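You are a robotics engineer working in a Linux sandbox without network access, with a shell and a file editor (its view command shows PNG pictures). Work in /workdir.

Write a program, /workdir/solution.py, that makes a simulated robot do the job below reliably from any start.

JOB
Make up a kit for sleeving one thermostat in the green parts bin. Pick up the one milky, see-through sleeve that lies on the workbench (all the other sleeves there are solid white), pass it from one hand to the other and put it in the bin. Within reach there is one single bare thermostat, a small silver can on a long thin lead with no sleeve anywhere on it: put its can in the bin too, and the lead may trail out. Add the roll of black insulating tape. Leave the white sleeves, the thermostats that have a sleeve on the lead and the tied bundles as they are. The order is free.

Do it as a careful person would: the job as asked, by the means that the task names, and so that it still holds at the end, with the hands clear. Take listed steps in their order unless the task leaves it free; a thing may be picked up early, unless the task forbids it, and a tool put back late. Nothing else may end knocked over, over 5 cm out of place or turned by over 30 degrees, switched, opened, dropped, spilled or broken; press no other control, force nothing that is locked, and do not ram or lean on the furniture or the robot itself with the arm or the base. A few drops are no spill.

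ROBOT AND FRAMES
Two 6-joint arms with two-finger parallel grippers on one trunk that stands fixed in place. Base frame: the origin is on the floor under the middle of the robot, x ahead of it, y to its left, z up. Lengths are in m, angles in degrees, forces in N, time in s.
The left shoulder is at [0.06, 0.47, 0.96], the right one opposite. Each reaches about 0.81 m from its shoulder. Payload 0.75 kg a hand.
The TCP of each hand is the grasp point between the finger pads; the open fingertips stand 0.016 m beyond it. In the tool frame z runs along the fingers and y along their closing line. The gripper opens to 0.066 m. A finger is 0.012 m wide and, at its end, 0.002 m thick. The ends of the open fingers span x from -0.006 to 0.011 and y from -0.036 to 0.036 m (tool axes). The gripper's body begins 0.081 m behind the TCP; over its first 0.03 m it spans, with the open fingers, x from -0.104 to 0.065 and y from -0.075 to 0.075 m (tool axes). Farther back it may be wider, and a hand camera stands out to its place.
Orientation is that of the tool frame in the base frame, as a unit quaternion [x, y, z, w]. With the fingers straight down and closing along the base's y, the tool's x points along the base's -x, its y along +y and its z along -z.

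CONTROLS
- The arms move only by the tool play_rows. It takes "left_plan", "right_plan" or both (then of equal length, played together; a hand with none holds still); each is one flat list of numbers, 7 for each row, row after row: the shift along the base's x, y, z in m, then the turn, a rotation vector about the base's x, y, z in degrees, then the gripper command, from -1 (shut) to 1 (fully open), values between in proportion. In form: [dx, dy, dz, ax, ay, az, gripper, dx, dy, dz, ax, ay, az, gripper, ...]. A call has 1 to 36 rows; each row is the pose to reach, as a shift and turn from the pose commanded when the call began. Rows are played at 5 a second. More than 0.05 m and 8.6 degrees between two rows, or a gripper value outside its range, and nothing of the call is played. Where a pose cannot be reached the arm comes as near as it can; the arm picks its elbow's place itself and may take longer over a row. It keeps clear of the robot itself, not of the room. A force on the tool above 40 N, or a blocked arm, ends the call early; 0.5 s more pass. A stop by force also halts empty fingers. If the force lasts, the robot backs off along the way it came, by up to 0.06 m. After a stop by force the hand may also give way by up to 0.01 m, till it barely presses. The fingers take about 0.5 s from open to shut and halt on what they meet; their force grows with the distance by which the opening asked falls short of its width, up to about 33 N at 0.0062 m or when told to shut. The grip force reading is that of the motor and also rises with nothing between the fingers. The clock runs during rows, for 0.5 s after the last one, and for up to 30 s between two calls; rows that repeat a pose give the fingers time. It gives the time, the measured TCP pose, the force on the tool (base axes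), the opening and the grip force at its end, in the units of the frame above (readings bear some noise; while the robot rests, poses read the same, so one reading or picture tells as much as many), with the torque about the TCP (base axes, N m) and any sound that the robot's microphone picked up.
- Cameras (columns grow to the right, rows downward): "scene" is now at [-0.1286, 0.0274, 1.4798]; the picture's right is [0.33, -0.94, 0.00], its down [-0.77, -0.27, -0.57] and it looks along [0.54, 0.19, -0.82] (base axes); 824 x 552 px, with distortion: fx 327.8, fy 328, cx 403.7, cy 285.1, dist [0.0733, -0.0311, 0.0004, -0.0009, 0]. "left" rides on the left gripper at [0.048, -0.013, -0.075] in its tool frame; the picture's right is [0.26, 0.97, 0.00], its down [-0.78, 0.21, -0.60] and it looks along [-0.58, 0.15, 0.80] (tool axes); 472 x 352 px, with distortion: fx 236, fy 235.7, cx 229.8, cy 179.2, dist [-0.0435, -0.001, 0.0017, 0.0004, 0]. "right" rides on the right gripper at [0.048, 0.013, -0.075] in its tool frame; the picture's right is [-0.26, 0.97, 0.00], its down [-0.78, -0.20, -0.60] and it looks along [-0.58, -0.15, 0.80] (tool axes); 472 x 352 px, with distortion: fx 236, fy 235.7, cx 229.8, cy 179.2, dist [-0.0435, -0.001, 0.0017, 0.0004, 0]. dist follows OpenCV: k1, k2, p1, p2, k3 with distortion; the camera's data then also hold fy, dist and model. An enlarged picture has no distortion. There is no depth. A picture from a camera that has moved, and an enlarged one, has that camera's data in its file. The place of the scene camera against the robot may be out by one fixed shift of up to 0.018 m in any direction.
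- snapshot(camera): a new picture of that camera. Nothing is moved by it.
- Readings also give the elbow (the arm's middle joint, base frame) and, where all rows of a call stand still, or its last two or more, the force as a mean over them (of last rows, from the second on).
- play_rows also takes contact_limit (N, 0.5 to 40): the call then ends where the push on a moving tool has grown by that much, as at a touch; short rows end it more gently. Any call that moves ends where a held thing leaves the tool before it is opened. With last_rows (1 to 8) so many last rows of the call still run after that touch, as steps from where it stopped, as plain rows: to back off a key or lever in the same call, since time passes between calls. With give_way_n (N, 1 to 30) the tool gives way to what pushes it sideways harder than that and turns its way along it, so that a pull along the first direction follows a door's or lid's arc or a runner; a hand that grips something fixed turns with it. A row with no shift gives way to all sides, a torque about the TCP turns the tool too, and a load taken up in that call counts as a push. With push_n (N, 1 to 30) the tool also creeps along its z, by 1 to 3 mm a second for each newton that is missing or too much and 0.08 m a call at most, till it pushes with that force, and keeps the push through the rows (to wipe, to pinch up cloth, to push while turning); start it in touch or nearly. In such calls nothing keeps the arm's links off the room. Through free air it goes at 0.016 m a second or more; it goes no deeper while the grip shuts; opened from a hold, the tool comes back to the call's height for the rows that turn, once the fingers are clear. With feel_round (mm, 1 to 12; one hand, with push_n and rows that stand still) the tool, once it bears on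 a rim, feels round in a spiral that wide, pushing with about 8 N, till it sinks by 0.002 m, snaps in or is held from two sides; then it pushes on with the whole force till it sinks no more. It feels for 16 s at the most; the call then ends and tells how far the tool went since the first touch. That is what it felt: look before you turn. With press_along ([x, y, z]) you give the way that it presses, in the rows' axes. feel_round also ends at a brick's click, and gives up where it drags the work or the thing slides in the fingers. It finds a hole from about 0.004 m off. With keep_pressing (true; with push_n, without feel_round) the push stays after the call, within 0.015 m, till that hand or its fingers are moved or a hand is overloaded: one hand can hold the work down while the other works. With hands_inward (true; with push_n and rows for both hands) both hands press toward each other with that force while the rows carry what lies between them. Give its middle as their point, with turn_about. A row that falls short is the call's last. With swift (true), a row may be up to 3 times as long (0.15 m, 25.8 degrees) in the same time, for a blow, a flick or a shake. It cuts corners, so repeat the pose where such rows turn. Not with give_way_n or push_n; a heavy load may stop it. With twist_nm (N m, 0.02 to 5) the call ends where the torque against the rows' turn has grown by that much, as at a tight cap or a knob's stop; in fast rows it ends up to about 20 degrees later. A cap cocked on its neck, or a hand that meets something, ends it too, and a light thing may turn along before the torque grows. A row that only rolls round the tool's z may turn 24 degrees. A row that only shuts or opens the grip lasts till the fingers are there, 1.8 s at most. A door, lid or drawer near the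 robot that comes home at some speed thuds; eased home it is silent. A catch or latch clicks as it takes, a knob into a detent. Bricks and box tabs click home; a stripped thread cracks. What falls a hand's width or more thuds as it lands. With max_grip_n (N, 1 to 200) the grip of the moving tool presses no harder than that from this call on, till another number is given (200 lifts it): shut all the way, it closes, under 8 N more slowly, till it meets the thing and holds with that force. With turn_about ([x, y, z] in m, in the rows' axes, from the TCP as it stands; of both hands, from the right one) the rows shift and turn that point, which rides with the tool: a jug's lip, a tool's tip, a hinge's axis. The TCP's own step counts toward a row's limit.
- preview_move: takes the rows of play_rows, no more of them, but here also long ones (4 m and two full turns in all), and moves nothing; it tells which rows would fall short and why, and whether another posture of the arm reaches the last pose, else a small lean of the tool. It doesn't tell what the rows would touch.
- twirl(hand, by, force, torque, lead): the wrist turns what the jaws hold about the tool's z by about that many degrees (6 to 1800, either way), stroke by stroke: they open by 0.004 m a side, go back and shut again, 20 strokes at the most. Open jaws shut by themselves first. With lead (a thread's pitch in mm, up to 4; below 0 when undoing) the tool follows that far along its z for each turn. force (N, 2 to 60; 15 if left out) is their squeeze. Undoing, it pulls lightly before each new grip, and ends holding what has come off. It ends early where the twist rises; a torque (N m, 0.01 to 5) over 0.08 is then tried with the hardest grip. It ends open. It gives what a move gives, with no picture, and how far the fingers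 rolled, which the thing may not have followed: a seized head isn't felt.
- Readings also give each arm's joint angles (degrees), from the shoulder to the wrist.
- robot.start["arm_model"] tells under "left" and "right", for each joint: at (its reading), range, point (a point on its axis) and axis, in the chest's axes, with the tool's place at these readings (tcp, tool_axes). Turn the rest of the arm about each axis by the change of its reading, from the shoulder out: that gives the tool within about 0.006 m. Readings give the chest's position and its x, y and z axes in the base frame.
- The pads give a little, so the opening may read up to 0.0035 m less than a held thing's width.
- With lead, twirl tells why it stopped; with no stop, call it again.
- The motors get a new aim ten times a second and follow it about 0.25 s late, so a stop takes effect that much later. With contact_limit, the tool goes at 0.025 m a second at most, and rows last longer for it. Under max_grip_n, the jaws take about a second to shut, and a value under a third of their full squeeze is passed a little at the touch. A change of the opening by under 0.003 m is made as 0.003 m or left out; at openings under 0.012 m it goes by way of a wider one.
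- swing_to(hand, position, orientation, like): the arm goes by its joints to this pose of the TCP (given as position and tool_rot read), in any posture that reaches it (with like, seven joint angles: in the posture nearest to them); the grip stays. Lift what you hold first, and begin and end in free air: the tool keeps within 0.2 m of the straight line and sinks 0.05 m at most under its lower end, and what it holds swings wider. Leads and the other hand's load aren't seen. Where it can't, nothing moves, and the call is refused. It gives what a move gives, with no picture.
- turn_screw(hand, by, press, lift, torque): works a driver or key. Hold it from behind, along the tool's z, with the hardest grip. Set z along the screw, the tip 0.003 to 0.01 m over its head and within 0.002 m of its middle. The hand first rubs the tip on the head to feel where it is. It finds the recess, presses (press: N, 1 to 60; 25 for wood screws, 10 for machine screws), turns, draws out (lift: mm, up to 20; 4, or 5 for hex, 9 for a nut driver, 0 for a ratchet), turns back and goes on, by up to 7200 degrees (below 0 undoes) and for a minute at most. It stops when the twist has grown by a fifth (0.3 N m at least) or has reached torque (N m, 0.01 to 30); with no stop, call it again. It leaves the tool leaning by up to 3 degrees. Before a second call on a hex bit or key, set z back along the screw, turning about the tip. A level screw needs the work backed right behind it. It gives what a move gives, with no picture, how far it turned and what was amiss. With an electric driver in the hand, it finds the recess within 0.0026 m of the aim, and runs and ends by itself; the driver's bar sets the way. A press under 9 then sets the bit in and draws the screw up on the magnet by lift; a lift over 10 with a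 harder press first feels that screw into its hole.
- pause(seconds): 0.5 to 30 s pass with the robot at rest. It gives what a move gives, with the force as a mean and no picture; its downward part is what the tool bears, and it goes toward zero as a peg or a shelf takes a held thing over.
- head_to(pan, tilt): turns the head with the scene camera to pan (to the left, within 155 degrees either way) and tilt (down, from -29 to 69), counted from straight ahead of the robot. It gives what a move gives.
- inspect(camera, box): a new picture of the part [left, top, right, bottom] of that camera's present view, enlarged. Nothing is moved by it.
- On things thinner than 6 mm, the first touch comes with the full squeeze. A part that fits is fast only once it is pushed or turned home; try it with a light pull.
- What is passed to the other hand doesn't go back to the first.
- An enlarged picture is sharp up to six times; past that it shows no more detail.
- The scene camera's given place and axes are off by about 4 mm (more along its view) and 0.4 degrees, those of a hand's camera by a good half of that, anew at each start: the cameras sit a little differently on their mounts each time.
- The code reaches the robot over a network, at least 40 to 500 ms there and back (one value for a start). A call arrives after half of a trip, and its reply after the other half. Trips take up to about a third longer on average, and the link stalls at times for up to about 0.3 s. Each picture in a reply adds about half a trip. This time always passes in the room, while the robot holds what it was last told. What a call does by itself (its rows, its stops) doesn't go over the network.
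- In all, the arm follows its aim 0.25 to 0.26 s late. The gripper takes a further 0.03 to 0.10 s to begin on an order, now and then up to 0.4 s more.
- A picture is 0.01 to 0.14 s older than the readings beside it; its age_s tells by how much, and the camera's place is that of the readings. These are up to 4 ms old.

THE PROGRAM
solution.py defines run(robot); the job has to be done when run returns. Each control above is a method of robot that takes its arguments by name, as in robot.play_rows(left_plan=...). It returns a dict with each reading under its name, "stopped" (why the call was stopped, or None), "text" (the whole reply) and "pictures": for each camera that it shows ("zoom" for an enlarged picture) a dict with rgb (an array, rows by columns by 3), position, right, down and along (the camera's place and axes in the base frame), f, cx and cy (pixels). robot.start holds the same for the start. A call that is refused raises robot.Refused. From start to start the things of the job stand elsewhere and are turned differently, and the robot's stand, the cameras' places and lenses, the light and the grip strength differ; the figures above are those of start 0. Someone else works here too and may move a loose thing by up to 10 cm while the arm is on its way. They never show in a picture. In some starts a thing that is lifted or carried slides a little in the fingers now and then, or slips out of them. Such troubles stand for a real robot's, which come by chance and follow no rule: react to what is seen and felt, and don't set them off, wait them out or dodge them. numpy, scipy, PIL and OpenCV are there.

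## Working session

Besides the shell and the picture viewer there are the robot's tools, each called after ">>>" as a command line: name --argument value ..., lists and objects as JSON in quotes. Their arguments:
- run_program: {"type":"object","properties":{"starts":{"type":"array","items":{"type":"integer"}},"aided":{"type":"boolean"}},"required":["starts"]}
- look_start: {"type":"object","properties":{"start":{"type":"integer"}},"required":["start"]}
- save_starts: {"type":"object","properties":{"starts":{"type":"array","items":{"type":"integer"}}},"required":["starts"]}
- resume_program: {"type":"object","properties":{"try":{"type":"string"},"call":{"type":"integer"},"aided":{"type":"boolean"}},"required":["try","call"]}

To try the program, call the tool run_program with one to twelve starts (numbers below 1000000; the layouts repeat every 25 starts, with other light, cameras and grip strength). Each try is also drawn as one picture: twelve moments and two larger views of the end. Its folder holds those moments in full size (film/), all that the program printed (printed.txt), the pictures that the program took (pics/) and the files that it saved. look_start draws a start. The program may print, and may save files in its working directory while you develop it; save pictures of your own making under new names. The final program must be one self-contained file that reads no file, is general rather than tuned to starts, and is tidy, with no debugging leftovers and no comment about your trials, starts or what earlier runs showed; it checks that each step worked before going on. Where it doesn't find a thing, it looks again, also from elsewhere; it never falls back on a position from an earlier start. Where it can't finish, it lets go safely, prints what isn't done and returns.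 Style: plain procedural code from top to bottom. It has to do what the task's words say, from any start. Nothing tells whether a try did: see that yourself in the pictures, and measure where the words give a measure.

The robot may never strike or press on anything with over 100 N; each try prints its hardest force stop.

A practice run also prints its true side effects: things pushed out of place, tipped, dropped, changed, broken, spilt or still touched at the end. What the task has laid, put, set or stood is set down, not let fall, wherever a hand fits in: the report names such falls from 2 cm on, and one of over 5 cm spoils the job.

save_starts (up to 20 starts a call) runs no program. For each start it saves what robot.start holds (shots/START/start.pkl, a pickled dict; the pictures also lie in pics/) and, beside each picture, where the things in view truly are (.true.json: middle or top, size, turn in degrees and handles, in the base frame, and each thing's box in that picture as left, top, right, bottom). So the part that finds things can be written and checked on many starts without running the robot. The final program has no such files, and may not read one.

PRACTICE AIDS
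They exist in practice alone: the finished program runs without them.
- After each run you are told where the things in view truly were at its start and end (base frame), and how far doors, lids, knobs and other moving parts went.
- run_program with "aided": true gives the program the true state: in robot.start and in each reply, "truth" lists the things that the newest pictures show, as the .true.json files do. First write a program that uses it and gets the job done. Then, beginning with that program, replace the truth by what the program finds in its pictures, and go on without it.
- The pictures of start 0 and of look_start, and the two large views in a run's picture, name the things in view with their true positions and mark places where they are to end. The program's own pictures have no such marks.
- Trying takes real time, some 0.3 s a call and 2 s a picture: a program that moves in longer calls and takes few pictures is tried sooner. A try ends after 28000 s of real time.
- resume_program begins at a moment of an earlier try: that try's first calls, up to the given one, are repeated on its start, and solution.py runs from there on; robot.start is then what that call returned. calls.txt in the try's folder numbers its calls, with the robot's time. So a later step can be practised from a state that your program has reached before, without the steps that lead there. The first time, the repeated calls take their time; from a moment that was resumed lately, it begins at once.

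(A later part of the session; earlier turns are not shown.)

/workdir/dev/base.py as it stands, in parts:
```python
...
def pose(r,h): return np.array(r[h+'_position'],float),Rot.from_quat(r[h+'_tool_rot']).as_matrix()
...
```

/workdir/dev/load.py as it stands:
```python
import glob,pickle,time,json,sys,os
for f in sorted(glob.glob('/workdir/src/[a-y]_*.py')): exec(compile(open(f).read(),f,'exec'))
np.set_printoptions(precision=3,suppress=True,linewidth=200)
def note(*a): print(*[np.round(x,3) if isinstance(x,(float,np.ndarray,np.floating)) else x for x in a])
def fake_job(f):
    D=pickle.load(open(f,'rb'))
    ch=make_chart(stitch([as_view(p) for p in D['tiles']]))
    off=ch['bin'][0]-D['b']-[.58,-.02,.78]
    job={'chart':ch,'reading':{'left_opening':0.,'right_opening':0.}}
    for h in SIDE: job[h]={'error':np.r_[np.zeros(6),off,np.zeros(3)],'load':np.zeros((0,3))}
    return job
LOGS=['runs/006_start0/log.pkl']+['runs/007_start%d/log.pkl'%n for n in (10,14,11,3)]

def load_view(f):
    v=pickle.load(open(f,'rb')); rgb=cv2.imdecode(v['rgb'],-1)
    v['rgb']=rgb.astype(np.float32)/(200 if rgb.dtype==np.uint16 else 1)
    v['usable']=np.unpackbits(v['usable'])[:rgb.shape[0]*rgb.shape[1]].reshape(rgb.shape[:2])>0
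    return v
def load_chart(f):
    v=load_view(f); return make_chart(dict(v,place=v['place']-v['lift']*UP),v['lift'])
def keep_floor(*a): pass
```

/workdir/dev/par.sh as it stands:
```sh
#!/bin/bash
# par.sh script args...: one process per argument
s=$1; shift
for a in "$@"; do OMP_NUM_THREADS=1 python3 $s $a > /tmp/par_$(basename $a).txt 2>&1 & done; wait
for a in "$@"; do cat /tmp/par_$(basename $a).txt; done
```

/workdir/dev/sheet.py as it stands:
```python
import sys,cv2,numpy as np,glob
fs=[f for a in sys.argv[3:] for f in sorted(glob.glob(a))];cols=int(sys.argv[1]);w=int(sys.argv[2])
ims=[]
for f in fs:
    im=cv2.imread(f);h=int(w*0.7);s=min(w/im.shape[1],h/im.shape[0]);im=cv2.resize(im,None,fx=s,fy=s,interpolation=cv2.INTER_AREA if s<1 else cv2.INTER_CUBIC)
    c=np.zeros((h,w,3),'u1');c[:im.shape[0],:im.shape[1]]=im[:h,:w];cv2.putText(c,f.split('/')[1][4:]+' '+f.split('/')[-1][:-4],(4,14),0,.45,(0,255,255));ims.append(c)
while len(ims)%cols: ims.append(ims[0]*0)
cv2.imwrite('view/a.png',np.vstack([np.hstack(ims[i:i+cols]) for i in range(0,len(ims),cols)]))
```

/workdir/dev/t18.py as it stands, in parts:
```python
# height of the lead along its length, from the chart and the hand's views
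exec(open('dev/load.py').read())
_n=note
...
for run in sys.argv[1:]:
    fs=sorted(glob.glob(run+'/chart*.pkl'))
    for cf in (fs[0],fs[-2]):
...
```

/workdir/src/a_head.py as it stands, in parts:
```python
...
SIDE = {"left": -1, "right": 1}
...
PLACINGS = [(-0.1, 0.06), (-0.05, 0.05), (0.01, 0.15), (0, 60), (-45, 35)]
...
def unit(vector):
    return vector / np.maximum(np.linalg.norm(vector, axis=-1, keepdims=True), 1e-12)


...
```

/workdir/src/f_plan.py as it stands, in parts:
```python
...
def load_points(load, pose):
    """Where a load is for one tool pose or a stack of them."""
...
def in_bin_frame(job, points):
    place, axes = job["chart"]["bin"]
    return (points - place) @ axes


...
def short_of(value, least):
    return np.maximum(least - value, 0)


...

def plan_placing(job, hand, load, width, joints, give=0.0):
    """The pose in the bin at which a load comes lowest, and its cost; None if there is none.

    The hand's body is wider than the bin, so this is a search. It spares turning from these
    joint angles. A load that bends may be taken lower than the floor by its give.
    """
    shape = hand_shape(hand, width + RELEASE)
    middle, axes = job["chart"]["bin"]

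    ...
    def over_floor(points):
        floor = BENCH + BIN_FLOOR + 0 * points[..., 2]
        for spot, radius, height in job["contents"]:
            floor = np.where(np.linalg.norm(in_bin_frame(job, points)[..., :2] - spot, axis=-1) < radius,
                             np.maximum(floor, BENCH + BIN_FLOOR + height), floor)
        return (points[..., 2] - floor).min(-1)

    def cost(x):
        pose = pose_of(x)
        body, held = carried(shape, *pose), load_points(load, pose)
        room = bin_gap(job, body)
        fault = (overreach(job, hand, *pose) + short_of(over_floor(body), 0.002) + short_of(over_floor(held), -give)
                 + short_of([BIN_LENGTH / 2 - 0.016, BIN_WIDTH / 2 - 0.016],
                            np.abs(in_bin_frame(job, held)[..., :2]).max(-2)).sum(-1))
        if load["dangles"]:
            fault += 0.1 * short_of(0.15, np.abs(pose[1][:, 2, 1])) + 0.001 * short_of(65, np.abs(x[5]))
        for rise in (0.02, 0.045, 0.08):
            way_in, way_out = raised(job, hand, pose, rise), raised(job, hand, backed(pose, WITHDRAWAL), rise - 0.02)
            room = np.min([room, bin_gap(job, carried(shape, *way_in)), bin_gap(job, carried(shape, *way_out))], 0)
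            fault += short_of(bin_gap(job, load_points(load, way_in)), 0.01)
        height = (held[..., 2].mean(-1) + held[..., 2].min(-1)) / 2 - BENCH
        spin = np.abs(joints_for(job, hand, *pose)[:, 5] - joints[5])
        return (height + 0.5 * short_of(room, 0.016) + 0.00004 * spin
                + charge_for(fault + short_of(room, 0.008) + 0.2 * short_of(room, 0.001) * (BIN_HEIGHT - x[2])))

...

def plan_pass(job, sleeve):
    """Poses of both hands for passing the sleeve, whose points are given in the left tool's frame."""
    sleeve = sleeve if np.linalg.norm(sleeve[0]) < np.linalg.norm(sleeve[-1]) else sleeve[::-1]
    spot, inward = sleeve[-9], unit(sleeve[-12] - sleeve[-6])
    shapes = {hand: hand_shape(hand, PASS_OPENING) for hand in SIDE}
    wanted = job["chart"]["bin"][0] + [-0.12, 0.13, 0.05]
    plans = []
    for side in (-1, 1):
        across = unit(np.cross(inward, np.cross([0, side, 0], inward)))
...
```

>>> run_program --starts '[11,17,27,26,13,16]'

```text
start 11: the program ran to its end; ended at 197 s after 96 calls; force stops 0; side effects: none; picture: runs/022_start11/film.png
truly, at the start (base frame, m): milky sleeve middle [0.524, 0.04, 0.782], turned -90.0 degrees; green parts bin middle [0.58, -0.12, 0.842], turned -90.0 degrees; thermostat middle [0.617, 0.064, 0.789], turned -104.0 degrees; insulating tape middle [0.466, 0.048, 0.789], turned -96.0 degrees; lead wire middle [0.39, 0.203, 0.782]; half-fitted sleeve middle [0.382, 0.213, 0.782], turned 84.0 degrees; half-sleeved thermostat middle [0.402, -0.029, 0.789], turned 4.0 degrees; sleeved thermostat middle [0.438, 0.127, 0.789], turned -102.0 degrees; sleeved thermostat middle [0.472, 0.143, 0.789], turned -82.0 degrees; sleeved thermostat middle [0.463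, 0.186, 0.789], turned -76.0 degrees; sleeved thermostat middle [0.451, 0.23, 0.789], turned -90.0 degrees; fitted sleeve middle [0.491, 0.125, 0.785], turned 5.0 degrees; sleeved thermostat middle [0.489, 0.172, 0.789], turned -130.0 degrees; fitted sleeve middle [0.526, 0.153, 0.785], turned 12.0 degrees; wide sleeve bundle middle [0.428, -0.428, 0.809], turned -90.0 degrees; fitted sleeve middle [0.517, 0.19, 0.785], turned 0.0 degrees
truly, at the end (base frame, m): milky sleeve middle [0.524, 0.04, 0.782], turned -90.0 degrees; green parts bin middle [0.58, -0.12, 0.842], turned -90.0 degrees; thermostat middle [0.405, 0.132, 0.789], turned -108.0 degrees; insulating tape middle [0.466, 0.048, 0.789], turned -96.0 degrees; wide sleeve bundle middle [0.428, -0.428, 0.809], turned -90.0 degrees; half-fitted sleeve middle [0.382, 0.213, 0.782], turned 84.0 degrees; sleeve middle [0.52, 0.383, 0.782], turned -44.0 degrees; sleeve middle [0.523, 0.362, 0.782], turned 132.0 degrees; lead wire middle [0.39, 0.203, 0.782]; sleeve middle [0.547, 0.418, 0.782], turned 168.0 degrees; sleeved thermostat middle [0.451, 0.23, 0.789], turned -90.0 degrees; sleeve middle [0.547, 0.382, 0.784], turned -40.0 degrees; sleeve middle [0.56, 0.504, 0.782], turned -28.0 degrees
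Not done: the tape isn't known to be in the bin.
Not done: the milky sleeve isn't known to be in the bin.
Not done: the bare thermostat isn't known to be in the bin.
Not done: the sleeve wasn't passed from one hand to the other.

start 17: the program ran to its end; ended at 165 s after 71 calls; force stops 0; side effects: none; picture: runs/022_start17/film.png
truly, at the start (base frame, m): milky sleeve middle [0.574, 0.14, 0.782], turned -90.0 degrees; green parts bin middle [0.63, -0.02, 0.842], turned -90.0 degrees; thermostat middle [0.667, 0.164, 0.789], turned -104.0 degrees; insulating tape middle [0.51, 0.133, 0.789], turned 140.0 degrees; half-sleeved thermostat middle [0.452, 0.071, 0.789], turned 4.0 degrees; sleeved thermostat middle [0.488, 0.227, 0.789], turned -102.0 degrees; lead wire middle [0.44, 0.303, 0.782]; half-fitted sleeve middle [0.432, 0.313, 0.782], turned 84.0 degrees; sleeved thermostat middle [0.522, 0.243, 0.789], turned -82.0 degrees; sleeved thermostat middle [0.513, 0.286, 0.789], turned -76.0 degrees; fitted sleeve middle [0.541, 0.225, 0.785], turned 5.0 degrees; sleeved thermostat middle [0.501, 0.329, 0.789], turned -90.0 degrees; sleeved thermostat middle [0.539, 0.272, 0.789], turned -130.0 degrees; fitted sleeve middle [0.576, 0.253, 0.785], turned 12.0 degrees; fitted sleeve middle [0.567, 0.29, 0.785], turned 0.0 degrees; fitted sleeve middle [0.587, 0.248, 0.788], turned -20.0 degrees
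truly, at the end (base frame, m): milky sleeve middle [0.574, 0.14, 0.782], turned -90.0 degrees; green parts bin middle [0.63, -0.02, 0.843], turned -90.0 degrees; thermostat middle [0.554, 0.033, 0.792], turned -28.0 degrees; insulating tape middle [0.51, 0.133, 0.789], turned 140.0 degrees; wide sleeve bundle middle [0.478, -0.328, 0.809], turned -90.0 degrees; half-fitted sleeve middle [0.432, 0.313, 0.782], turned 84.0 degrees; lead wire middle [0.44, 0.303, 0.782]; sleeved thermostat middle [0.501, 0.329, 0.789], turned -90.0 degrees; sleeved thermostat middle [0.513, 0.286, 0.789], turned -76.0 degrees
stat 2 158 | Not done: the tape isn't known to be in the bin.
Not done: the milky sleeve isn't known to be in the bin.
Not done: the sleeve wasn't passed from one hand to the other.

start 27: the program ran to its end; ended at 165 s after 71 calls; force stops 0; side effects: none; picture: runs/022_start27/film.png
truly, at the start (base frame, m): milky sleeve middle [0.524, 0.19, 0.782], turned -90.0 degrees; green parts bin middle [0.58, 0.03, 0.842], turned -90.0 degrees; thermostat middle [0.617, 0.214, 0.789], turned -104.0 degrees; insulating tape middle [0.442, 0.198, 0.789], turned 175.0 degrees; sleeved thermostat middle [0.438, 0.277, 0.789], turned -102.0 degrees; lead wire middle [0.39, 0.353, 0.782]; half-fitted sleeve middle [0.382, 0.363, 0.782], turned 84.0 degrees; sleeved thermostat middle [0.472, 0.293, 0.789], turned -82.0 degrees; sleeved thermostat middle [0.463, 0.336, 0.789], turned -76.0 degrees; sleeved thermostat middle [0.451, 0.38, 0.789], turned -90.0 degrees; sleeved thermostat middle [0.489, 0.322, 0.789], turned -130.0 degrees; fitted sleeve middle [0.491, 0.275, 0.785], turned 5.0 degrees; fitted sleeve middle [0.517, 0.34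, 0.785], turned 0.0 degrees; fitted sleeve middle [0.526, 0.303, 0.785], turned 12.0 degrees; half-sleeved thermostat middle [0.402, 0.121, 0.789], turned 4.0 degrees; fitted sleeve middle [0.504, 0.372, 0.785], turned -13.0 degrees
truly, at the end (base frame, m): milky sleeve middle [0.534, 0.187, 0.782], turned -109.0 degrees; green parts bin middle [0.58, 0.03, 0.843], turned -90.0 degrees; thermostat middle [0.517, 0.008, 0.788], turned -109.0 degrees; insulating tape middle [0.442, 0.198, 0.789], turned 175.0 degrees; half-fitted sleeve middle [0.382, 0.363, 0.782], turned 84.0 degrees; lead wire middle [0.39, 0.353, 0.782]; sleeved thermostat middle [0.451, 0.38, 0.789], turned -90.0 degrees; wide sleeve bundle middle [0.428, -0.278, 0.809], turned -90.0 degrees; sleeved thermostat middle [0.463, 0.336, 0.789], turned -76.0 degrees; sleeved thermostat middle [0.438, 0.277, 0.789], turned -102.0 degrees; fitted sleeve middle [0.504, 0.372, 0.785], turned -13.0 degrees; sleeved thermostat middle [0.489, 0.322, 0.789], turned -130.0 degrees; sleeved thermostat middle [0.472, 0.293, 0.789], turned -82.0 degrees; sleeve middle [0.518, 0.439, 0.782], turned -157.0 degrees; sleeve middle [0.524, 0.512, 0.782], turned 132.0 degrees; sleeve middle [0.52, 0.533, 0.782], turned -44.0 degrees
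stat 2 158 | Not done: the tape isn't known to be in the bin.
Not done: the milky sleeve isn't known to be in the bin.
Not done: the sleeve wasn't passed from one hand to the other.

start 26: the program ran to its end; ended at 151 s after 71 calls; force stops 0; side effects: none; picture: runs/022_start26/film.png
truly, at the start (base frame, m): milky sleeve middle [0.524, 0.14, 0.782], turned -90.0 degrees; green parts bin middle [0.58, -0.02, 0.842], turned -90.0 degrees; thermostat middle [0.617, 0.164, 0.789], turned -104.0 degrees; insulating tape middle [0.45, 0.138, 0.789], turned 66.0 degrees; sleeved thermostat middle [0.438, 0.227, 0.789], turned -102.0 degrees; half-sleeved thermostat middle [0.402, 0.071, 0.789], turned 4.0 degrees; lead wire middle [0.39, 0.303, 0.782]; half-fitted sleeve middle [0.382, 0.313, 0.782], turned 84.0 degrees; sleeved thermostat middle [0.472, 0.243, 0.789], turned -82.0 degrees; sleeved thermostat middle [0.463, 0.286, 0.789], turned -76.0 degrees; fitted sleeve middle [0.491, 0.225, 0.785], turned 5.0 degrees; sleeved thermostat middle [0.489, 0.272, 0.789], turned -130.0 degrees; sleeved thermostat middle [0.451, 0.33, 0.789], turned -90.0 degrees; fitted sleeve middle [0.526, 0.253, 0.785], turned 12.0 degrees; fitted sleeve middle [0.537, 0.248, 0.788], turned -20.0 degrees; fitted sleeve middle [0.517, 0.29, 0.785], turned 0.0 degrees
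truly, at the end (base frame, m): milky sleeve middle [0.525, 0.139, 0.782], turned -92.0 degrees; green parts bin middle [0.58, -0.02, 0.843], turned -90.0 degrees; thermostat middle [0.513, -0.044, 0.788], turned -98.0 degrees; insulating tape middle [0.45, 0.138, 0.789], turned 66.0 degrees; wide sleeve bundle middle [0.428, -0.328, 0.809], turned -90.0 degrees; half-fitted sleeve middle [0.382, 0.313, 0.782], turned 84.0 degrees; lead wire middle [0.39, 0.303, 0.782]; sleeved thermostat middle [0.451, 0.33, 0.789], turned -90.0 degrees; sleeved thermostat middle [0.463, 0.286, 0.789], turned -76.0 degrees; sleeve middle [0.52, 0.483, 0.782], turned -44.0 degrees; sleeve middle [0.524, 0.462, 0.782], turned 132.0 degrees; sleeve middle [0.518, 0.389, 0.782], turned -157.0 degrees; fitted sleeve middle [0.504, 0.322, 0.785], turned -13.0 degrees; sleeved thermostat middle [0.437, 0.227, 0.789], turned -99.0 degrees; sleeve middle [0.547, 0.482, 0.784], turned -40.0 degrees; sleeved thermostat middle [0.489, 0.272, 0.789], turned -130.0 degrees
stat 2 145 | Not done: the tape isn't known to be in the bin.
Not done: the milky sleeve isn't known to be in the bin.
Not done: the sleeve wasn't passed from one hand to the other.

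start 13: the program ran to its end; ended at 156 s after 73 calls; force stops 0; side effects: none; picture: runs/022_start13/film.png
truly, at the start (base frame, m): milky sleeve middle [0.524, 0.14, 0.782], turned -90.0 degrees; green parts bin middle [0.58, -0.02, 0.842], turned -90.0 degrees; thermostat middle [0.617, 0.164, 0.789], turned -104.0 degrees; insulating tape middle [0.463, 0.134, 0.789], turned 67.0 degrees; half-sleeved thermostat middle [0.402, 0.071, 0.789], turned 4.0 degrees; sleeved thermostat middle [0.438, 0.227, 0.789], turned -102.0 degrees; lead wire middle [0.39, 0.303, 0.782]; half-fitted sleeve middle [0.382, 0.313, 0.782], turned 84.0 degrees; sleeved thermostat middle [0.472, 0.243, 0.789], turned -82.0 degrees; sleeved thermostat middle [0.463, 0.286, 0.789], turned -76.0 degrees; fitted sleeve middle [0.491, 0.225, 0.785], turned 5.0 degrees; sleeved thermostat middle [0.489, 0.272, 0.789], turned -130.0 degrees; sleeved thermostat middle [0.451, 0.33, 0.789], turned -90.0 degrees; fitted sleeve middle [0.526, 0.253, 0.785], turned 12.0 degrees; fitted sleeve middle [0.537, 0.248, 0.788], turned -20.0 degrees; fitted sleeve middle [0.517, 0.29, 0.785], turned 0.0 degrees
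truly, at the end (base frame, m): milky sleeve middle [0.53, 0.137, 0.782], turned -101.0 degrees; green parts bin middle [0.498, -0.025, 0.843], turned -90.0 degrees; thermostat middle [0.463, -0.033, 0.788], turned -121.0 degrees; insulating tape middle [0.462, 0.12, 0.789], turned 66.0 degrees; wide sleeve bundle middle [0.428, -0.328, 0.809], turned -90.0 degrees; half-fitted sleeve middle [0.382, 0.313, 0.782], turned 84.0 degrees; lead wire middle [0.39, 0.303, 0.782]; sleeved thermostat middle [0.451, 0.33, 0.789], turned -90.0 degrees; sleeved thermostat middle [0.463, 0.286, 0.789], turned -76.0 degrees; sleeve middle [0.52, 0.483, 0.782], turned -44.0 degrees; sleeve middle [0.524, 0.462, 0.782], turned 132.0 degrees; sleeve middle [0.518, 0.389, 0.782], turned -157.0 degrees; fitted sleeve middle [0.504, 0.322, 0.785], turned -13.0 degrees; sleeved thermostat middle [0.438, 0.227, 0.789], turned -102.0 degrees; sleeve middle [0.547, 0.482, 0.784], turned -40.0 degrees; sleeved thermostat middle [0.489, 0.272, 0.789], turned -130.0 degrees
stat 2 146 | Not done: the tape isn't known to be in the bin.
Not done: the milky sleeve isn't known to be in the bin.
Not done: the sleeve wasn't passed from one hand to the other.

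start 16: the program ran to its end; ended at 158 s after 71 calls; force stops 0; side effects: none; picture: runs/022_start16/film.png
truly, at the start (base frame, m): milky sleeve middle [0.524, 0.09, 0.782], turned -90.0 degrees; green parts bin middle [0.58, -0.07, 0.842], turned -90.0 degrees; thermostat middle [0.617, 0.114, 0.789], turned -104.0 degrees; insulating tape middle [0.455, 0.081, 0.789], turned -11.0 degrees; half-sleeved thermostat middle [0.402, 0.021, 0.789], turned 4.0 degrees; sleeved thermostat middle [0.438, 0.177, 0.789], turned -102.0 degrees; lead wire middle [0.39, 0.253, 0.782]; half-fitted sleeve middle [0.382, 0.263, 0.782], turned 84.0 degrees; sleeved thermostat middle [0.472, 0.193, 0.789], turned -82.0 degrees; sleeved thermostat middle [0.463, 0.236, 0.789], turned -76.0 degrees; fitted sleeve middle [0.491, 0.175, 0.785], turned 5.0 degrees; sleeved thermostat middle [0.451, 0.28, 0.789], turned -90.0 degrees; sleeved thermostat middle [0.489, 0.222, 0.789], turned -130.0 degrees; fitted sleeve middle [0.526, 0.203, 0.785], turned 12.0 degrees; fitted sleeve middle [0.537, 0.198, 0.788], turned -20.0 degrees; fitted sleeve middle [0.517, 0.24, 0.785], turned 0.0 degrees
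truly, at the end (base frame, m): milky sleeve middle [0.524, 0.09, 0.782], turned -90.0 degrees; green parts bin middle [0.58, -0.07, 0.843], turned -90.0 degrees; thermostat middle [0.516, -0.096, 0.788], turned -125.0 degrees; insulating tape middle [0.454, 0.076, 0.789], turned -11.0 degrees; wide sleeve bundle middle [0.428, -0.378, 0.809], turned -90.0 degrees; half-fitted sleeve middle [0.382, 0.263, 0.782], turned 84.0 degrees; lead wire middle [0.39, 0.253, 0.782]; sleeved thermostat middle [0.451, 0.28, 0.789], turned -90.0 degrees; sleeve middle [0.52, 0.433, 0.782], turned -44.0 degrees; sleeve middle [0.524, 0.412, 0.782], turned 132.0 degrees; sleeve middle [0.518, 0.339, 0.782], turned -157.0 degrees; sleeve middle [0.547, 0.432, 0.784], turned -40.0 degrees; sleeve middle [0.547, 0.468, 0.782], turned 168.0 degrees; sleeved thermostat middle [0.463, 0.236, 0.789], turned -76.0 degrees; sleeve middle [0.556, 0.432, 0.782], turned -45.0 degrees; fitted sleeve middle [0.504, 0.272, 0.785], turned -13.0 degrees
stat 2 152 | Not done: the tape isn't known to be in the bin.
Not done: the milky sleeve isn't known to be in the bin.
Not done: the sleeve wasn't passed from one hand to the other.
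```

```bash
cd /workdir && grep -h -E "=====|drawing|grasp left|placing|can seen|around|locate|area" runs/022_start11/notes.txt | cut -c1-160; for n in 17 27 26 13 16; do echo $n; grep -h -E "drawing|grasp left|placing|area" runs/022_start$n/notes.txt | cut -c1-160; done; fs=""; for n in 17 27 26 13 16; do r=runs/022_start$n; fs="$fs $(ls $r/*at_grasp.jpg | tail -1) $(ls $r/*in_bin.jpg|tail -1) $(ls $r/*_out.jpg|tail -1) $(ls $r/look??.jpg | tail -1)"; done; python3 dev/sheet.py 4 440 $fs $(ls runs/022_start11/*chart.jpg | head -2)
```

```text
===== bare thermostat 0 50.8
[0.649 0.072 0.78 ] around 0.03 280 thin 0.89 share 0.67 score 146
grasp left [  0 -36   0] 0.007954 0 0
drawing [-0.21   0.065  0.   ] 0.1586 0.2731 [-0.072  0.224  0.009]
can seen 0.6506 [0. 0. 0.]
can seen 0.6648 [-1.  0.  0.]
area 0 False
===== bare thermostat 1 101.9
locate find_thermostat left False
locate find_thermostat left False
locate find_thermostat left False
locate find_thermostat left False
locate find_thermostat right False
locate find_thermostat right False
locate find_thermostat right False
area 0 False
17
grasp left [  0 -28   0] 0.005936 0 0
drawing [-0.145  0.04   0.   ] 0.1432 0.1484 [-0.007  0.198  0.009]
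grasp left [  0 -16   0] 0.003227 0 0
placing left -0.001985 [-53.7 -38.4  95.4  38.  -33.3 -52.1] low -10 mean -2
area 622 True
27
grasp left [ 0 -8  0] 0.001887 0 0
drawing [-0.12   0.014  0.   ] 0.08659 0.1247 [0.018 0.179 0.009]
grasp left [ 0 -8  0] 0.00163 0 0
placing left -0.001969 [-54.1 -33.4  96.   28.2 -26.1 -49.5] low -10 mean -2
area 695 True
26
grasp left [  0 -16   0] 0.003543 0 0
drawing [-0.136  0.035  0.   ] 0.1219 0.1247 [0.001 0.193 0.009]
grasp left [ 0 -8  0] 0.001645 0 0
placing left -0.001988 [-53.3 -28.3  95.9  27.3 -28.7 -50.3] low -10 mean -2
area 640 True
13
grasp left [  0 -16   0] 0.003659 0 0
drawing [-0.128  0.025  0.   ] 0.1098 0.1226 [0.01  0.19  0.009]
grasp left [  0 -12   0] 0.002432 0 0
placing left -0.001973 [-12.5 -24.7  90.6  19.9 -22.6 -51.2] low -10 mean -2
area 6652 True
16
grasp left [  0 -24   0] 0.005402 0 0
drawing [-0.148  0.025  0.   ] 0.1008 0.1183 [-0.011  0.186  0.009]
grasp left [  0 -12   0] 0.002642 0 0
placing left -0.001936 [-60.2 -38.2  97.4  37.  -35.7 -54. ] low -10 mean -2
area 689 True
```

View /workdir/view/a.png

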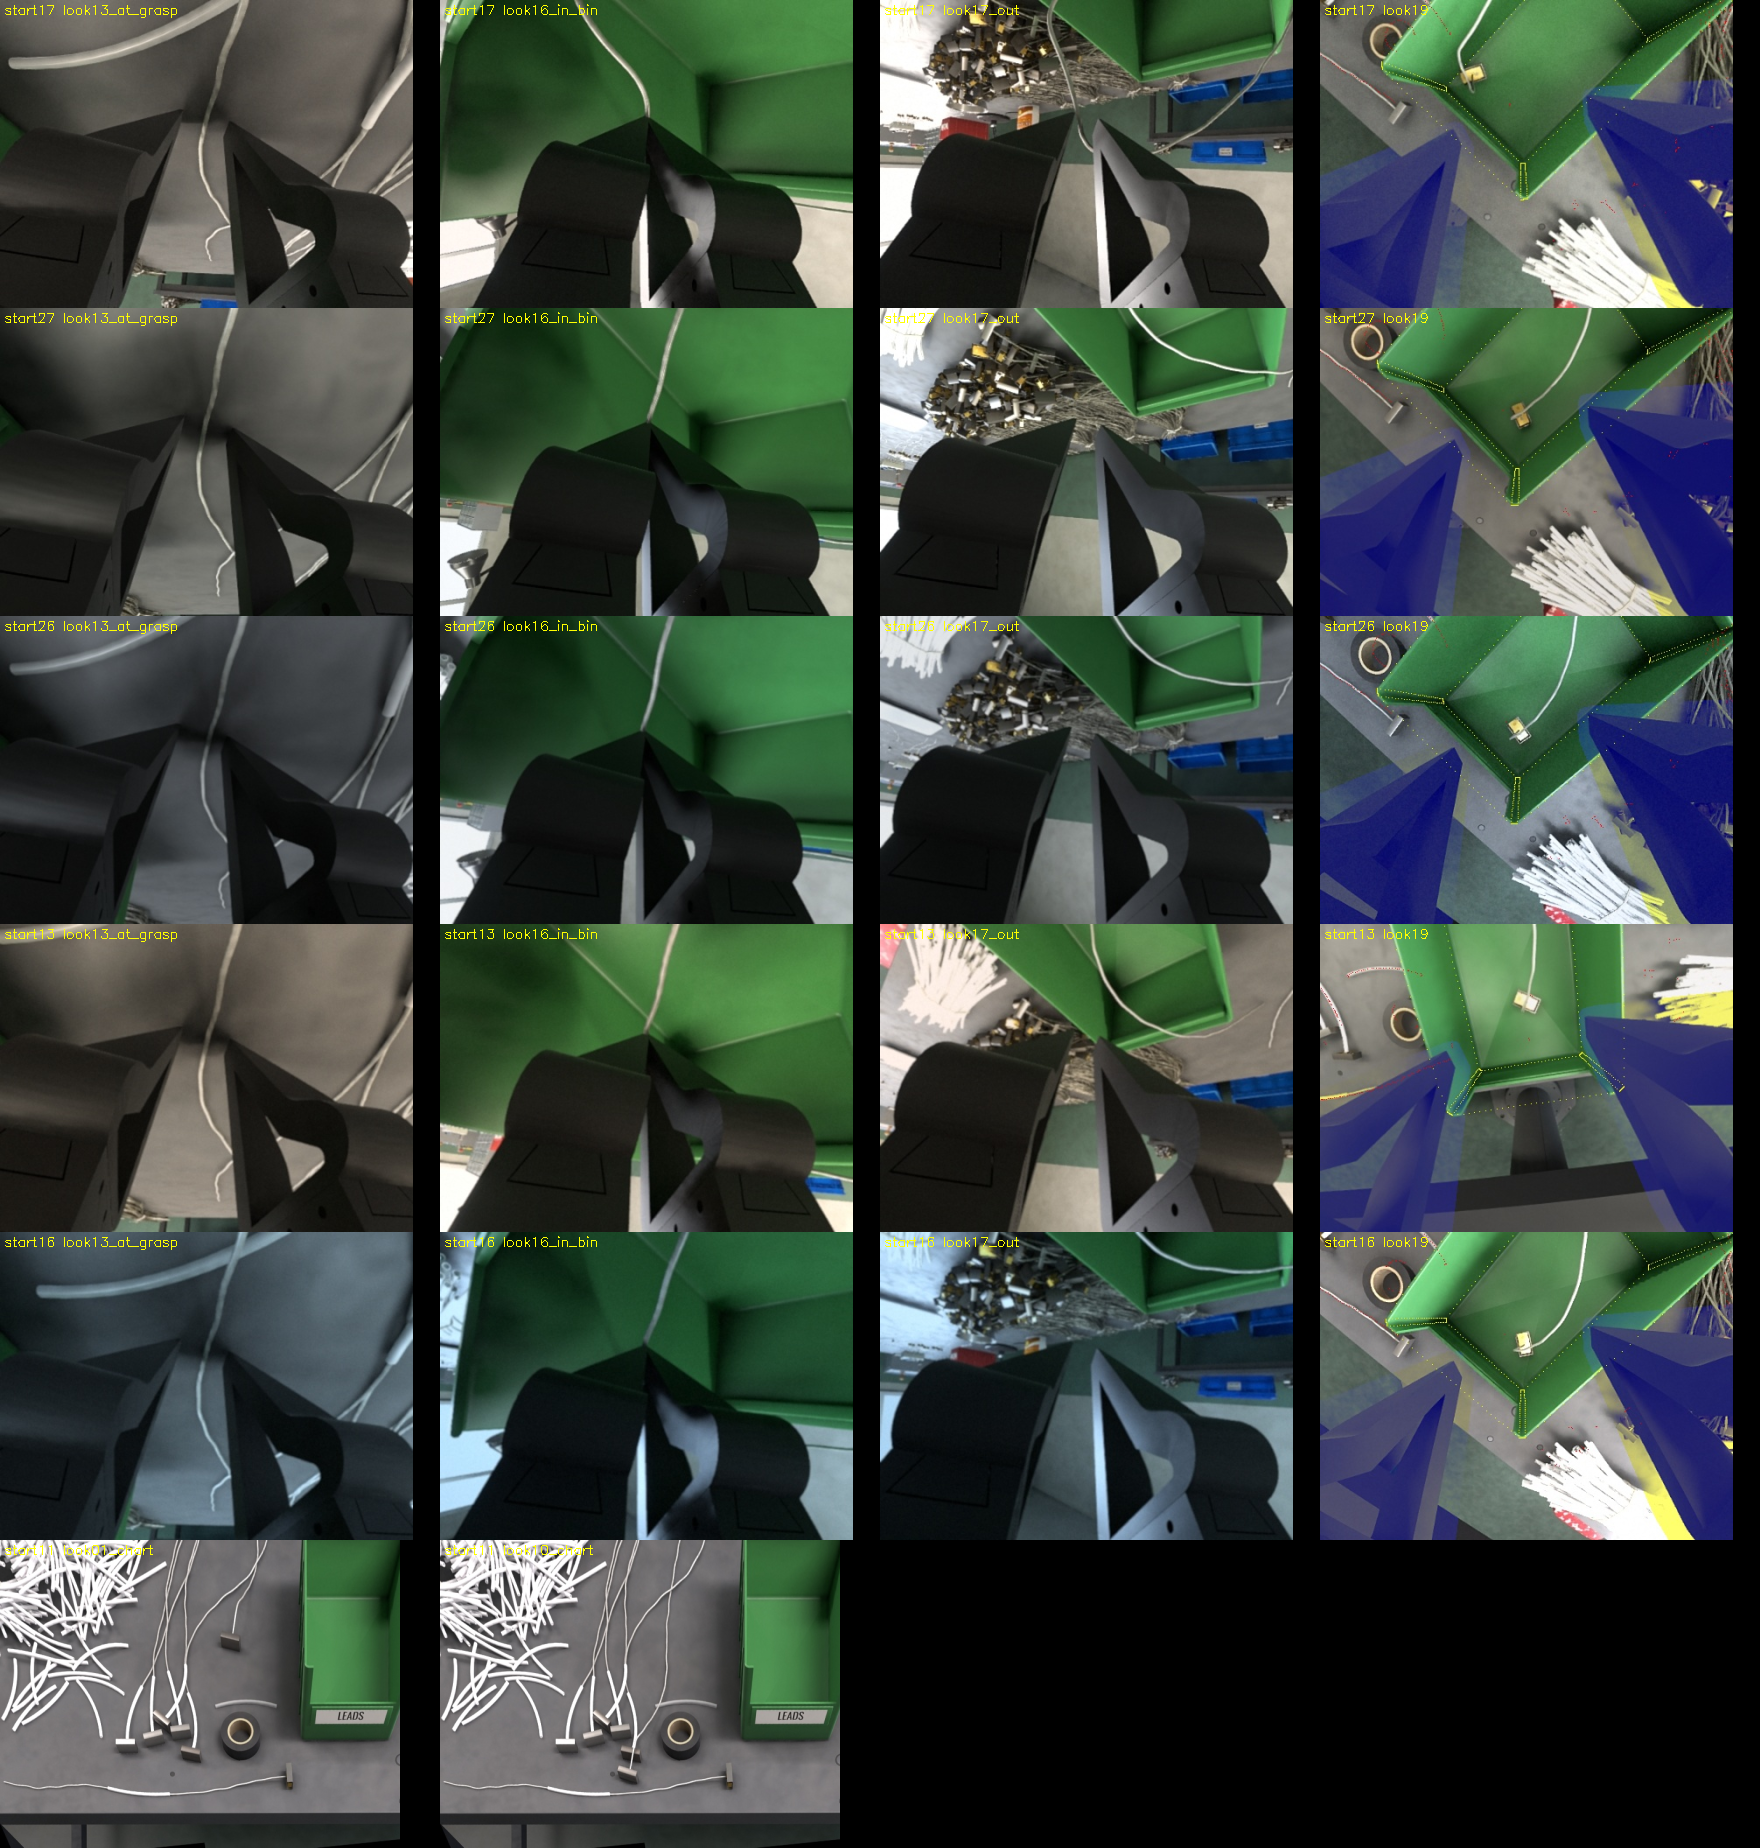

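```bash
cd /workdir && fs=""; for r in runs/021_start* runs/020_start*; do fs="$fs $(ls $r/*_out.jpg|tail -1)"; done; python3 dev/sheet.py 5 370 $fs
```

```text
(no output)
```

View /workdir/view/a.png

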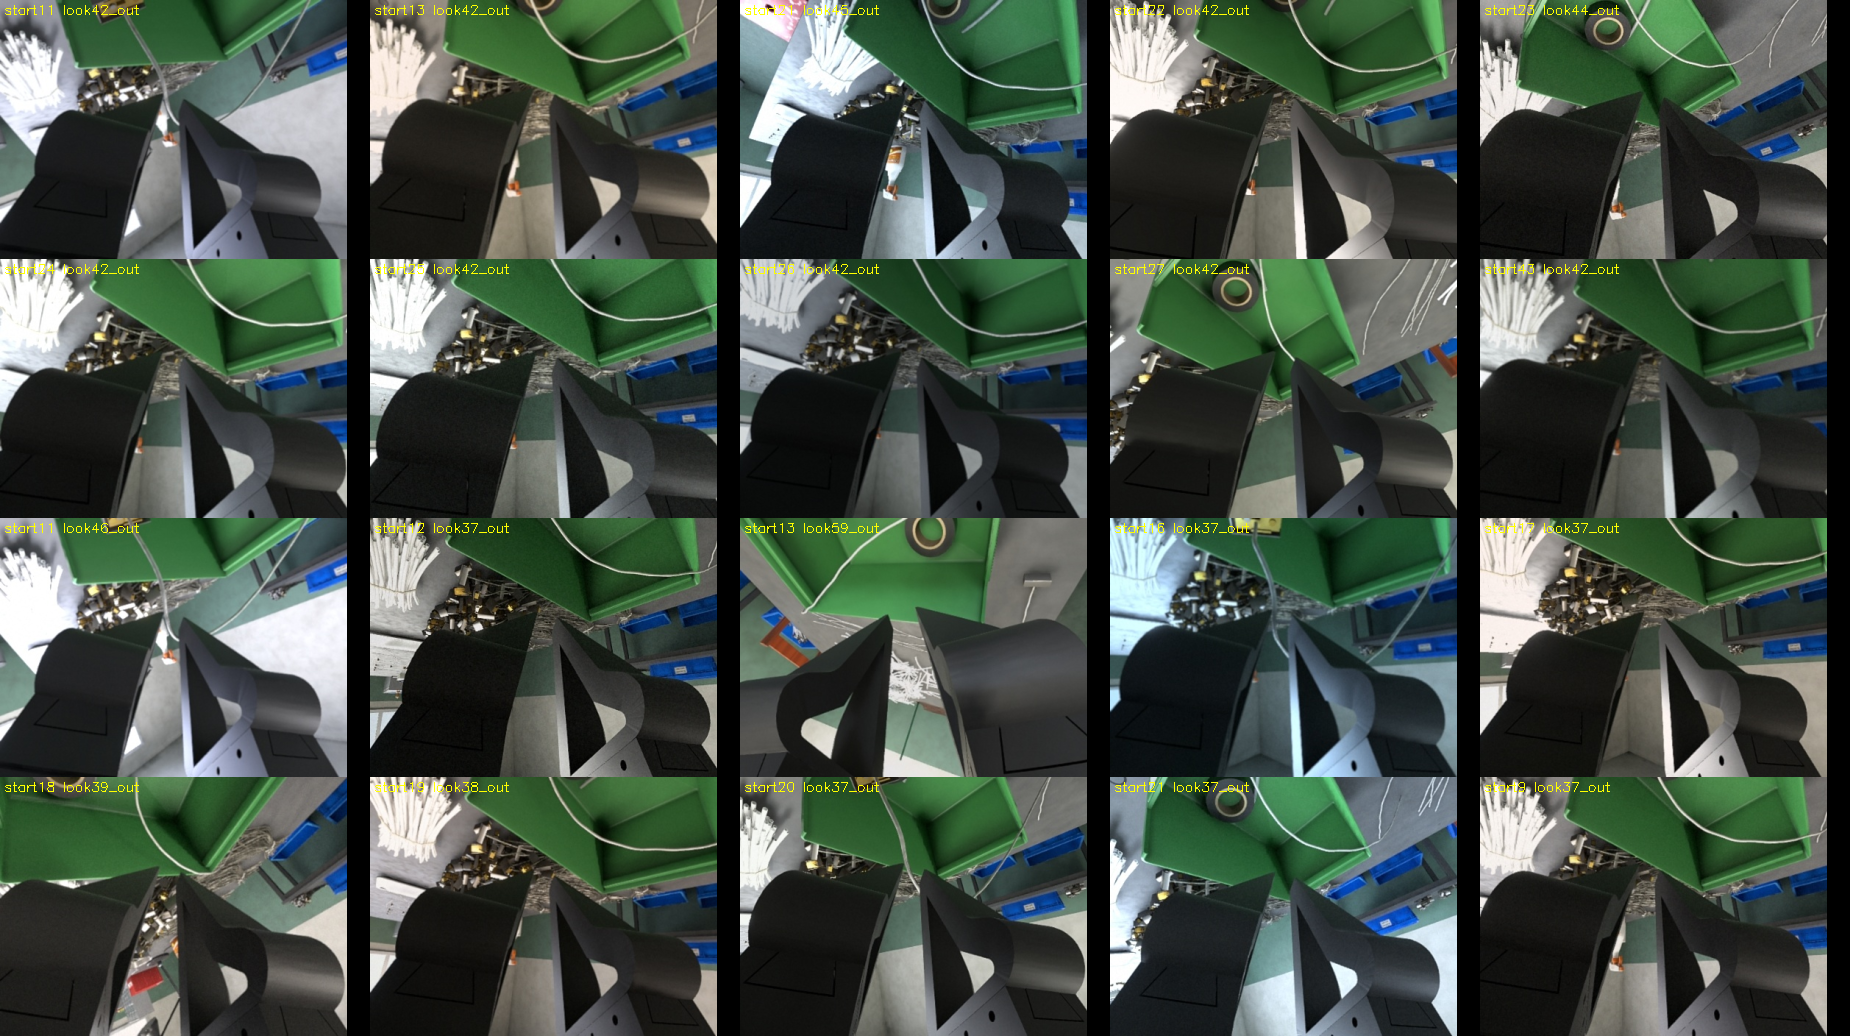

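```bash
cd /workdir && cat > dev/t17.py <<'EOF'
# offline: the can's placing for several hang lengths and limits on the closing line's tilt
exec(open('dev/load.py').read())
src=open('src/f_plan.py').read()
a=src.index('def plan_placing'); b=src.index('def plan_pass')
s=src[a:b].replace("""fault += 0.1 * short_of(0.15, np.abs(pose[1][:, 2, 1])) + 0.001 * short_of(65, np.abs(x[5]))""","fault += 0.001 * short_of(65, np.abs(x[5]))").replace("return (height +","return (W * np.abs(pose[1][:, :, 1] @ T) + W2*np.abs(pose[1][:, 2, 1]) + height +").replace("(0.02, 0.045, 0.08)","(0.02, 0.045, 0.08, 0.12)")
exec(s)
T=unit(np.array([.93,.25,.25]))
PLACINGS[3]=(0,70)
for run in sys.argv[1:]:
    fs=sorted(glob.glob(run+'/chart*.pkl')); v=load_view(fs[-2]); job={'chart':load_chart(fs[-2]),'contents':[]}
    for h in SIDE: job[h]={'error':v['errors'][h],'load':None}
    print('==',run,job['chart']['bin'][0])
    for L in (0.066,0.105,0.135):
        for W,W2 in ((0.06,0.0),(0.06,0.04)):
            load={'points':np.array([[L,0,0.008]]),'dangles':True}
            print(L,W,W2,end=' ')
            p=plan_placing(job,'left',load,0.0,np.array([0,0,0,0,0,0.]),0.005)
            if p: print('     tilt %.0f lean %.0f  t.y %.2f t.z %.2f'%(np.degrees(np.arcsin(p[0][1][2,1])),np.degrees(np.arccos(-p[0][1][2,2])),T@p[0][1][:,1],T@p[0][1][:,2]),in_bin_frame(job,load_points(load,p[0])).mean(0)*1000)
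EOF
dev/par.sh dev/t17.py runs/021_start11 runs/020_start17; dev/par.sh dev/t17.py runs/020_start16 runs/021_start26
```

```text
== runs/021_start11 [ 0.591 -0.11   0.78 ]
0.066 0.06 0.0 placing left 0.06 [-68.57    6.619 112.822  60.219 -25.416  22.69 ] low 42 mean 50
     tilt -40 lean 65  t.y 0.03 t.z 0.59 [-83.275 -12.65   53.78 ]
0.066 0.06 0.04 placing left 0.082 [-71.039  11.112 107.203  61.537 -23.358   4.57 ] low 33 mean 41
     tilt -23 lean 66  t.y 0.28 t.z 0.61 [-83.392   1.531  45.324]
0.105 0.06 0.0 placing left 0.042 [-44.409  20.791 128.183  45.761 -32.294  18.133] low 26 mean 34
     tilt -42 lean 56  t.y -0.00 t.z 0.37 [-81.934  -6.426  38.346]
0.105 0.06 0.04 placing left 0.058 [-66.799  12.32  118.539  67.323 -23.968  -0.044] low 7 mean 15
     tilt -19 lean 71  t.y 0.35 t.z 0.68 [-82.851   0.65   19.414]
0.135 0.06 0.0 placing left 0.021 [-34.599  24.92  133.69   51.288 -30.686  20.46 ] low 5 mean 13
     tilt -42 lean 60  t.y 0.00 t.z 0.46 [-78.402 -12.205  17.251]
0.135 0.06 0.04 placing left 0.045 [-69.693   1.876 136.233  69.42  -26.87  -21.194] low -5 mean 3
     tilt 0 lean 74  t.y 0.57 t.z 0.68 [-81.887   6.684   7.069]
== runs/020_start17 [0.635 0.003 0.78 ]
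0.066 0.06 0.0 placing left 0.019 [-67.499  16.475  76.627  51.518   0.256  17.909] low 4 mean 12
     tilt -14 lean 52  t.y -0.00 t.z 0.58 [-83.195   6.762  15.531]
0.066 0.06 0.04 placing left 0.026 [-67.578  23.714  72.132  54.998   2.67    3.181] low -2 mean 6
     tilt -0 lean 55  t.y 0.20 t.z 0.63 [-82.264  22.738  10.028]
0.105 0.06 0.0 placing left 0.007 [-53.756  18.427 104.774  57.442   3.808  18.364] low -5 mean 3
     tilt -12 lean 58  t.y 0.00 t.z 0.67 [-75.495   4.352   7.056]
0.105 0.06 0.04 placing left 0.013 [-71.38   23.443 107.329  69.594  12.544  12.773] low -5 mean 3
     tilt -2 lean 71  t.y 0.06 t.z 0.83 [-83.279  19.065   7.036]
0.135 0.06 0.0 placing left 0.006 [-23.902  19.587 123.308  40.365 -19.277  16.488] low -5 mean 3
     tilt -28 lean 45  t.y -0.00 t.z 0.34 [-74.545  -8.091   7.014]
0.135 0.06 0.04 placing left 0.013 [-64.953  20.92  135.498  69.845  12.594  18.177] low -5 mean 3
     tilt -8 lean 71  t.y 0.00 t.z 0.83 [-79.783   9.413   7.035]
== runs/020_start16 [ 0.568 -0.063  0.78 ]
0.066 0.06 0.0 placing left 0.026 [-68.428   9.902  82.813  56.697  -5.747  20.302] low 10 mean 18
     tilt -22 lean 57  t.y -0.00 t.z 0.62 [-81.968  -2.813  21.752]
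0.066 0.06 0.04 placing left 0.034 [-69.324  17.242  74.433  57.62   -3.616  -1.146] low 0 mean 8
     tilt -2 lean 58  t.y 0.28 t.z 0.64 [-82.704  16.67   12.03 ]
0.105 0.06 0.0 placing left 0.008 [-60.071  14.936 104.068  60.335  -4.171  21.237] low -5 mean 3
     tilt -22 lean 60  t.y 0.00 t.z 0.67 [-80.452  -5.233   7.127]
0.105 0.06 0.04 placing left 0.022 [-60.095  16.637 104.022  59.72   -3.507  20.591] low -5 mean 3
     tilt -21 lean 60  t.y 0.00 t.z 0.67 [-80.895  -2.7     7.001]
0.135 0.06 0.0 placing left 0.007 [-47.969  20.939 130.313  57.575  -6.481  20.729] low -5 mean 3
     tilt -23 lean 58  t.y -0.00 t.z 0.63 [-78.53   -5.808   7.001]
0.135 0.06 0.04 placing left 0.021 [-65.24   22.464 133.9    69.904   2.424  22.833] low -5 mean 3
     tilt -20 lean 70  t.y 0.01 t.z 0.80 [-81.074  -0.762   7.153]
== runs/021_start26 [ 0.598 -0.024  0.78 ]
0.066 0.06 0.0 placing left 0.017 [-64.25   -5.321  73.635  51.57    3.276  16.746] low 0 mean 8
     tilt -10 lean 52  t.y 0.01 t.z 0.59 [-79.783 -13.503  12.273]
0.066 0.06 0.04 placing left 0.019 [-57.869  18.177  68.377  38.367  -0.193  15.471] low -3 mean 5
     tilt -10 lean 38  t.y 0.01 t.z 0.38 [-80.205   9.325   9.248]
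0.105 0.06 0.0 placing left 0.007 [-54.929   2.572 104.119  54.043   3.733  17.85 ] low -5 mean 3
     tilt -11 lean 54  t.y -0.00 t.z 0.62 [-79.426 -11.256   7.019]
0.105 0.06 0.04 placing left 0.012 [-56.892  18.714 104.72   54.349   8.627  16.679] low -5 mean 3
     tilt -6 lean 55  t.y -0.00 t.z 0.64 [-80.726   8.15    7.047]
0.135 0.06 0.0 placing left 0.005 [ -6.574   9.822 117.32   27.988 -28.215  12.528] low -5 mean 3
     tilt -33 lean 40  t.y 0.00 t.z 0.11 [-70.448 -14.859   7.02 ]
0.135 0.06 0.04 placing left 0.008 [-56.321  24.947 135.971  69.376  17.543  15.663] low -5 mean 3
     tilt -1 lean 72  t.y 0.00 t.z 0.84 [-71.609  19.398   7.166]
```

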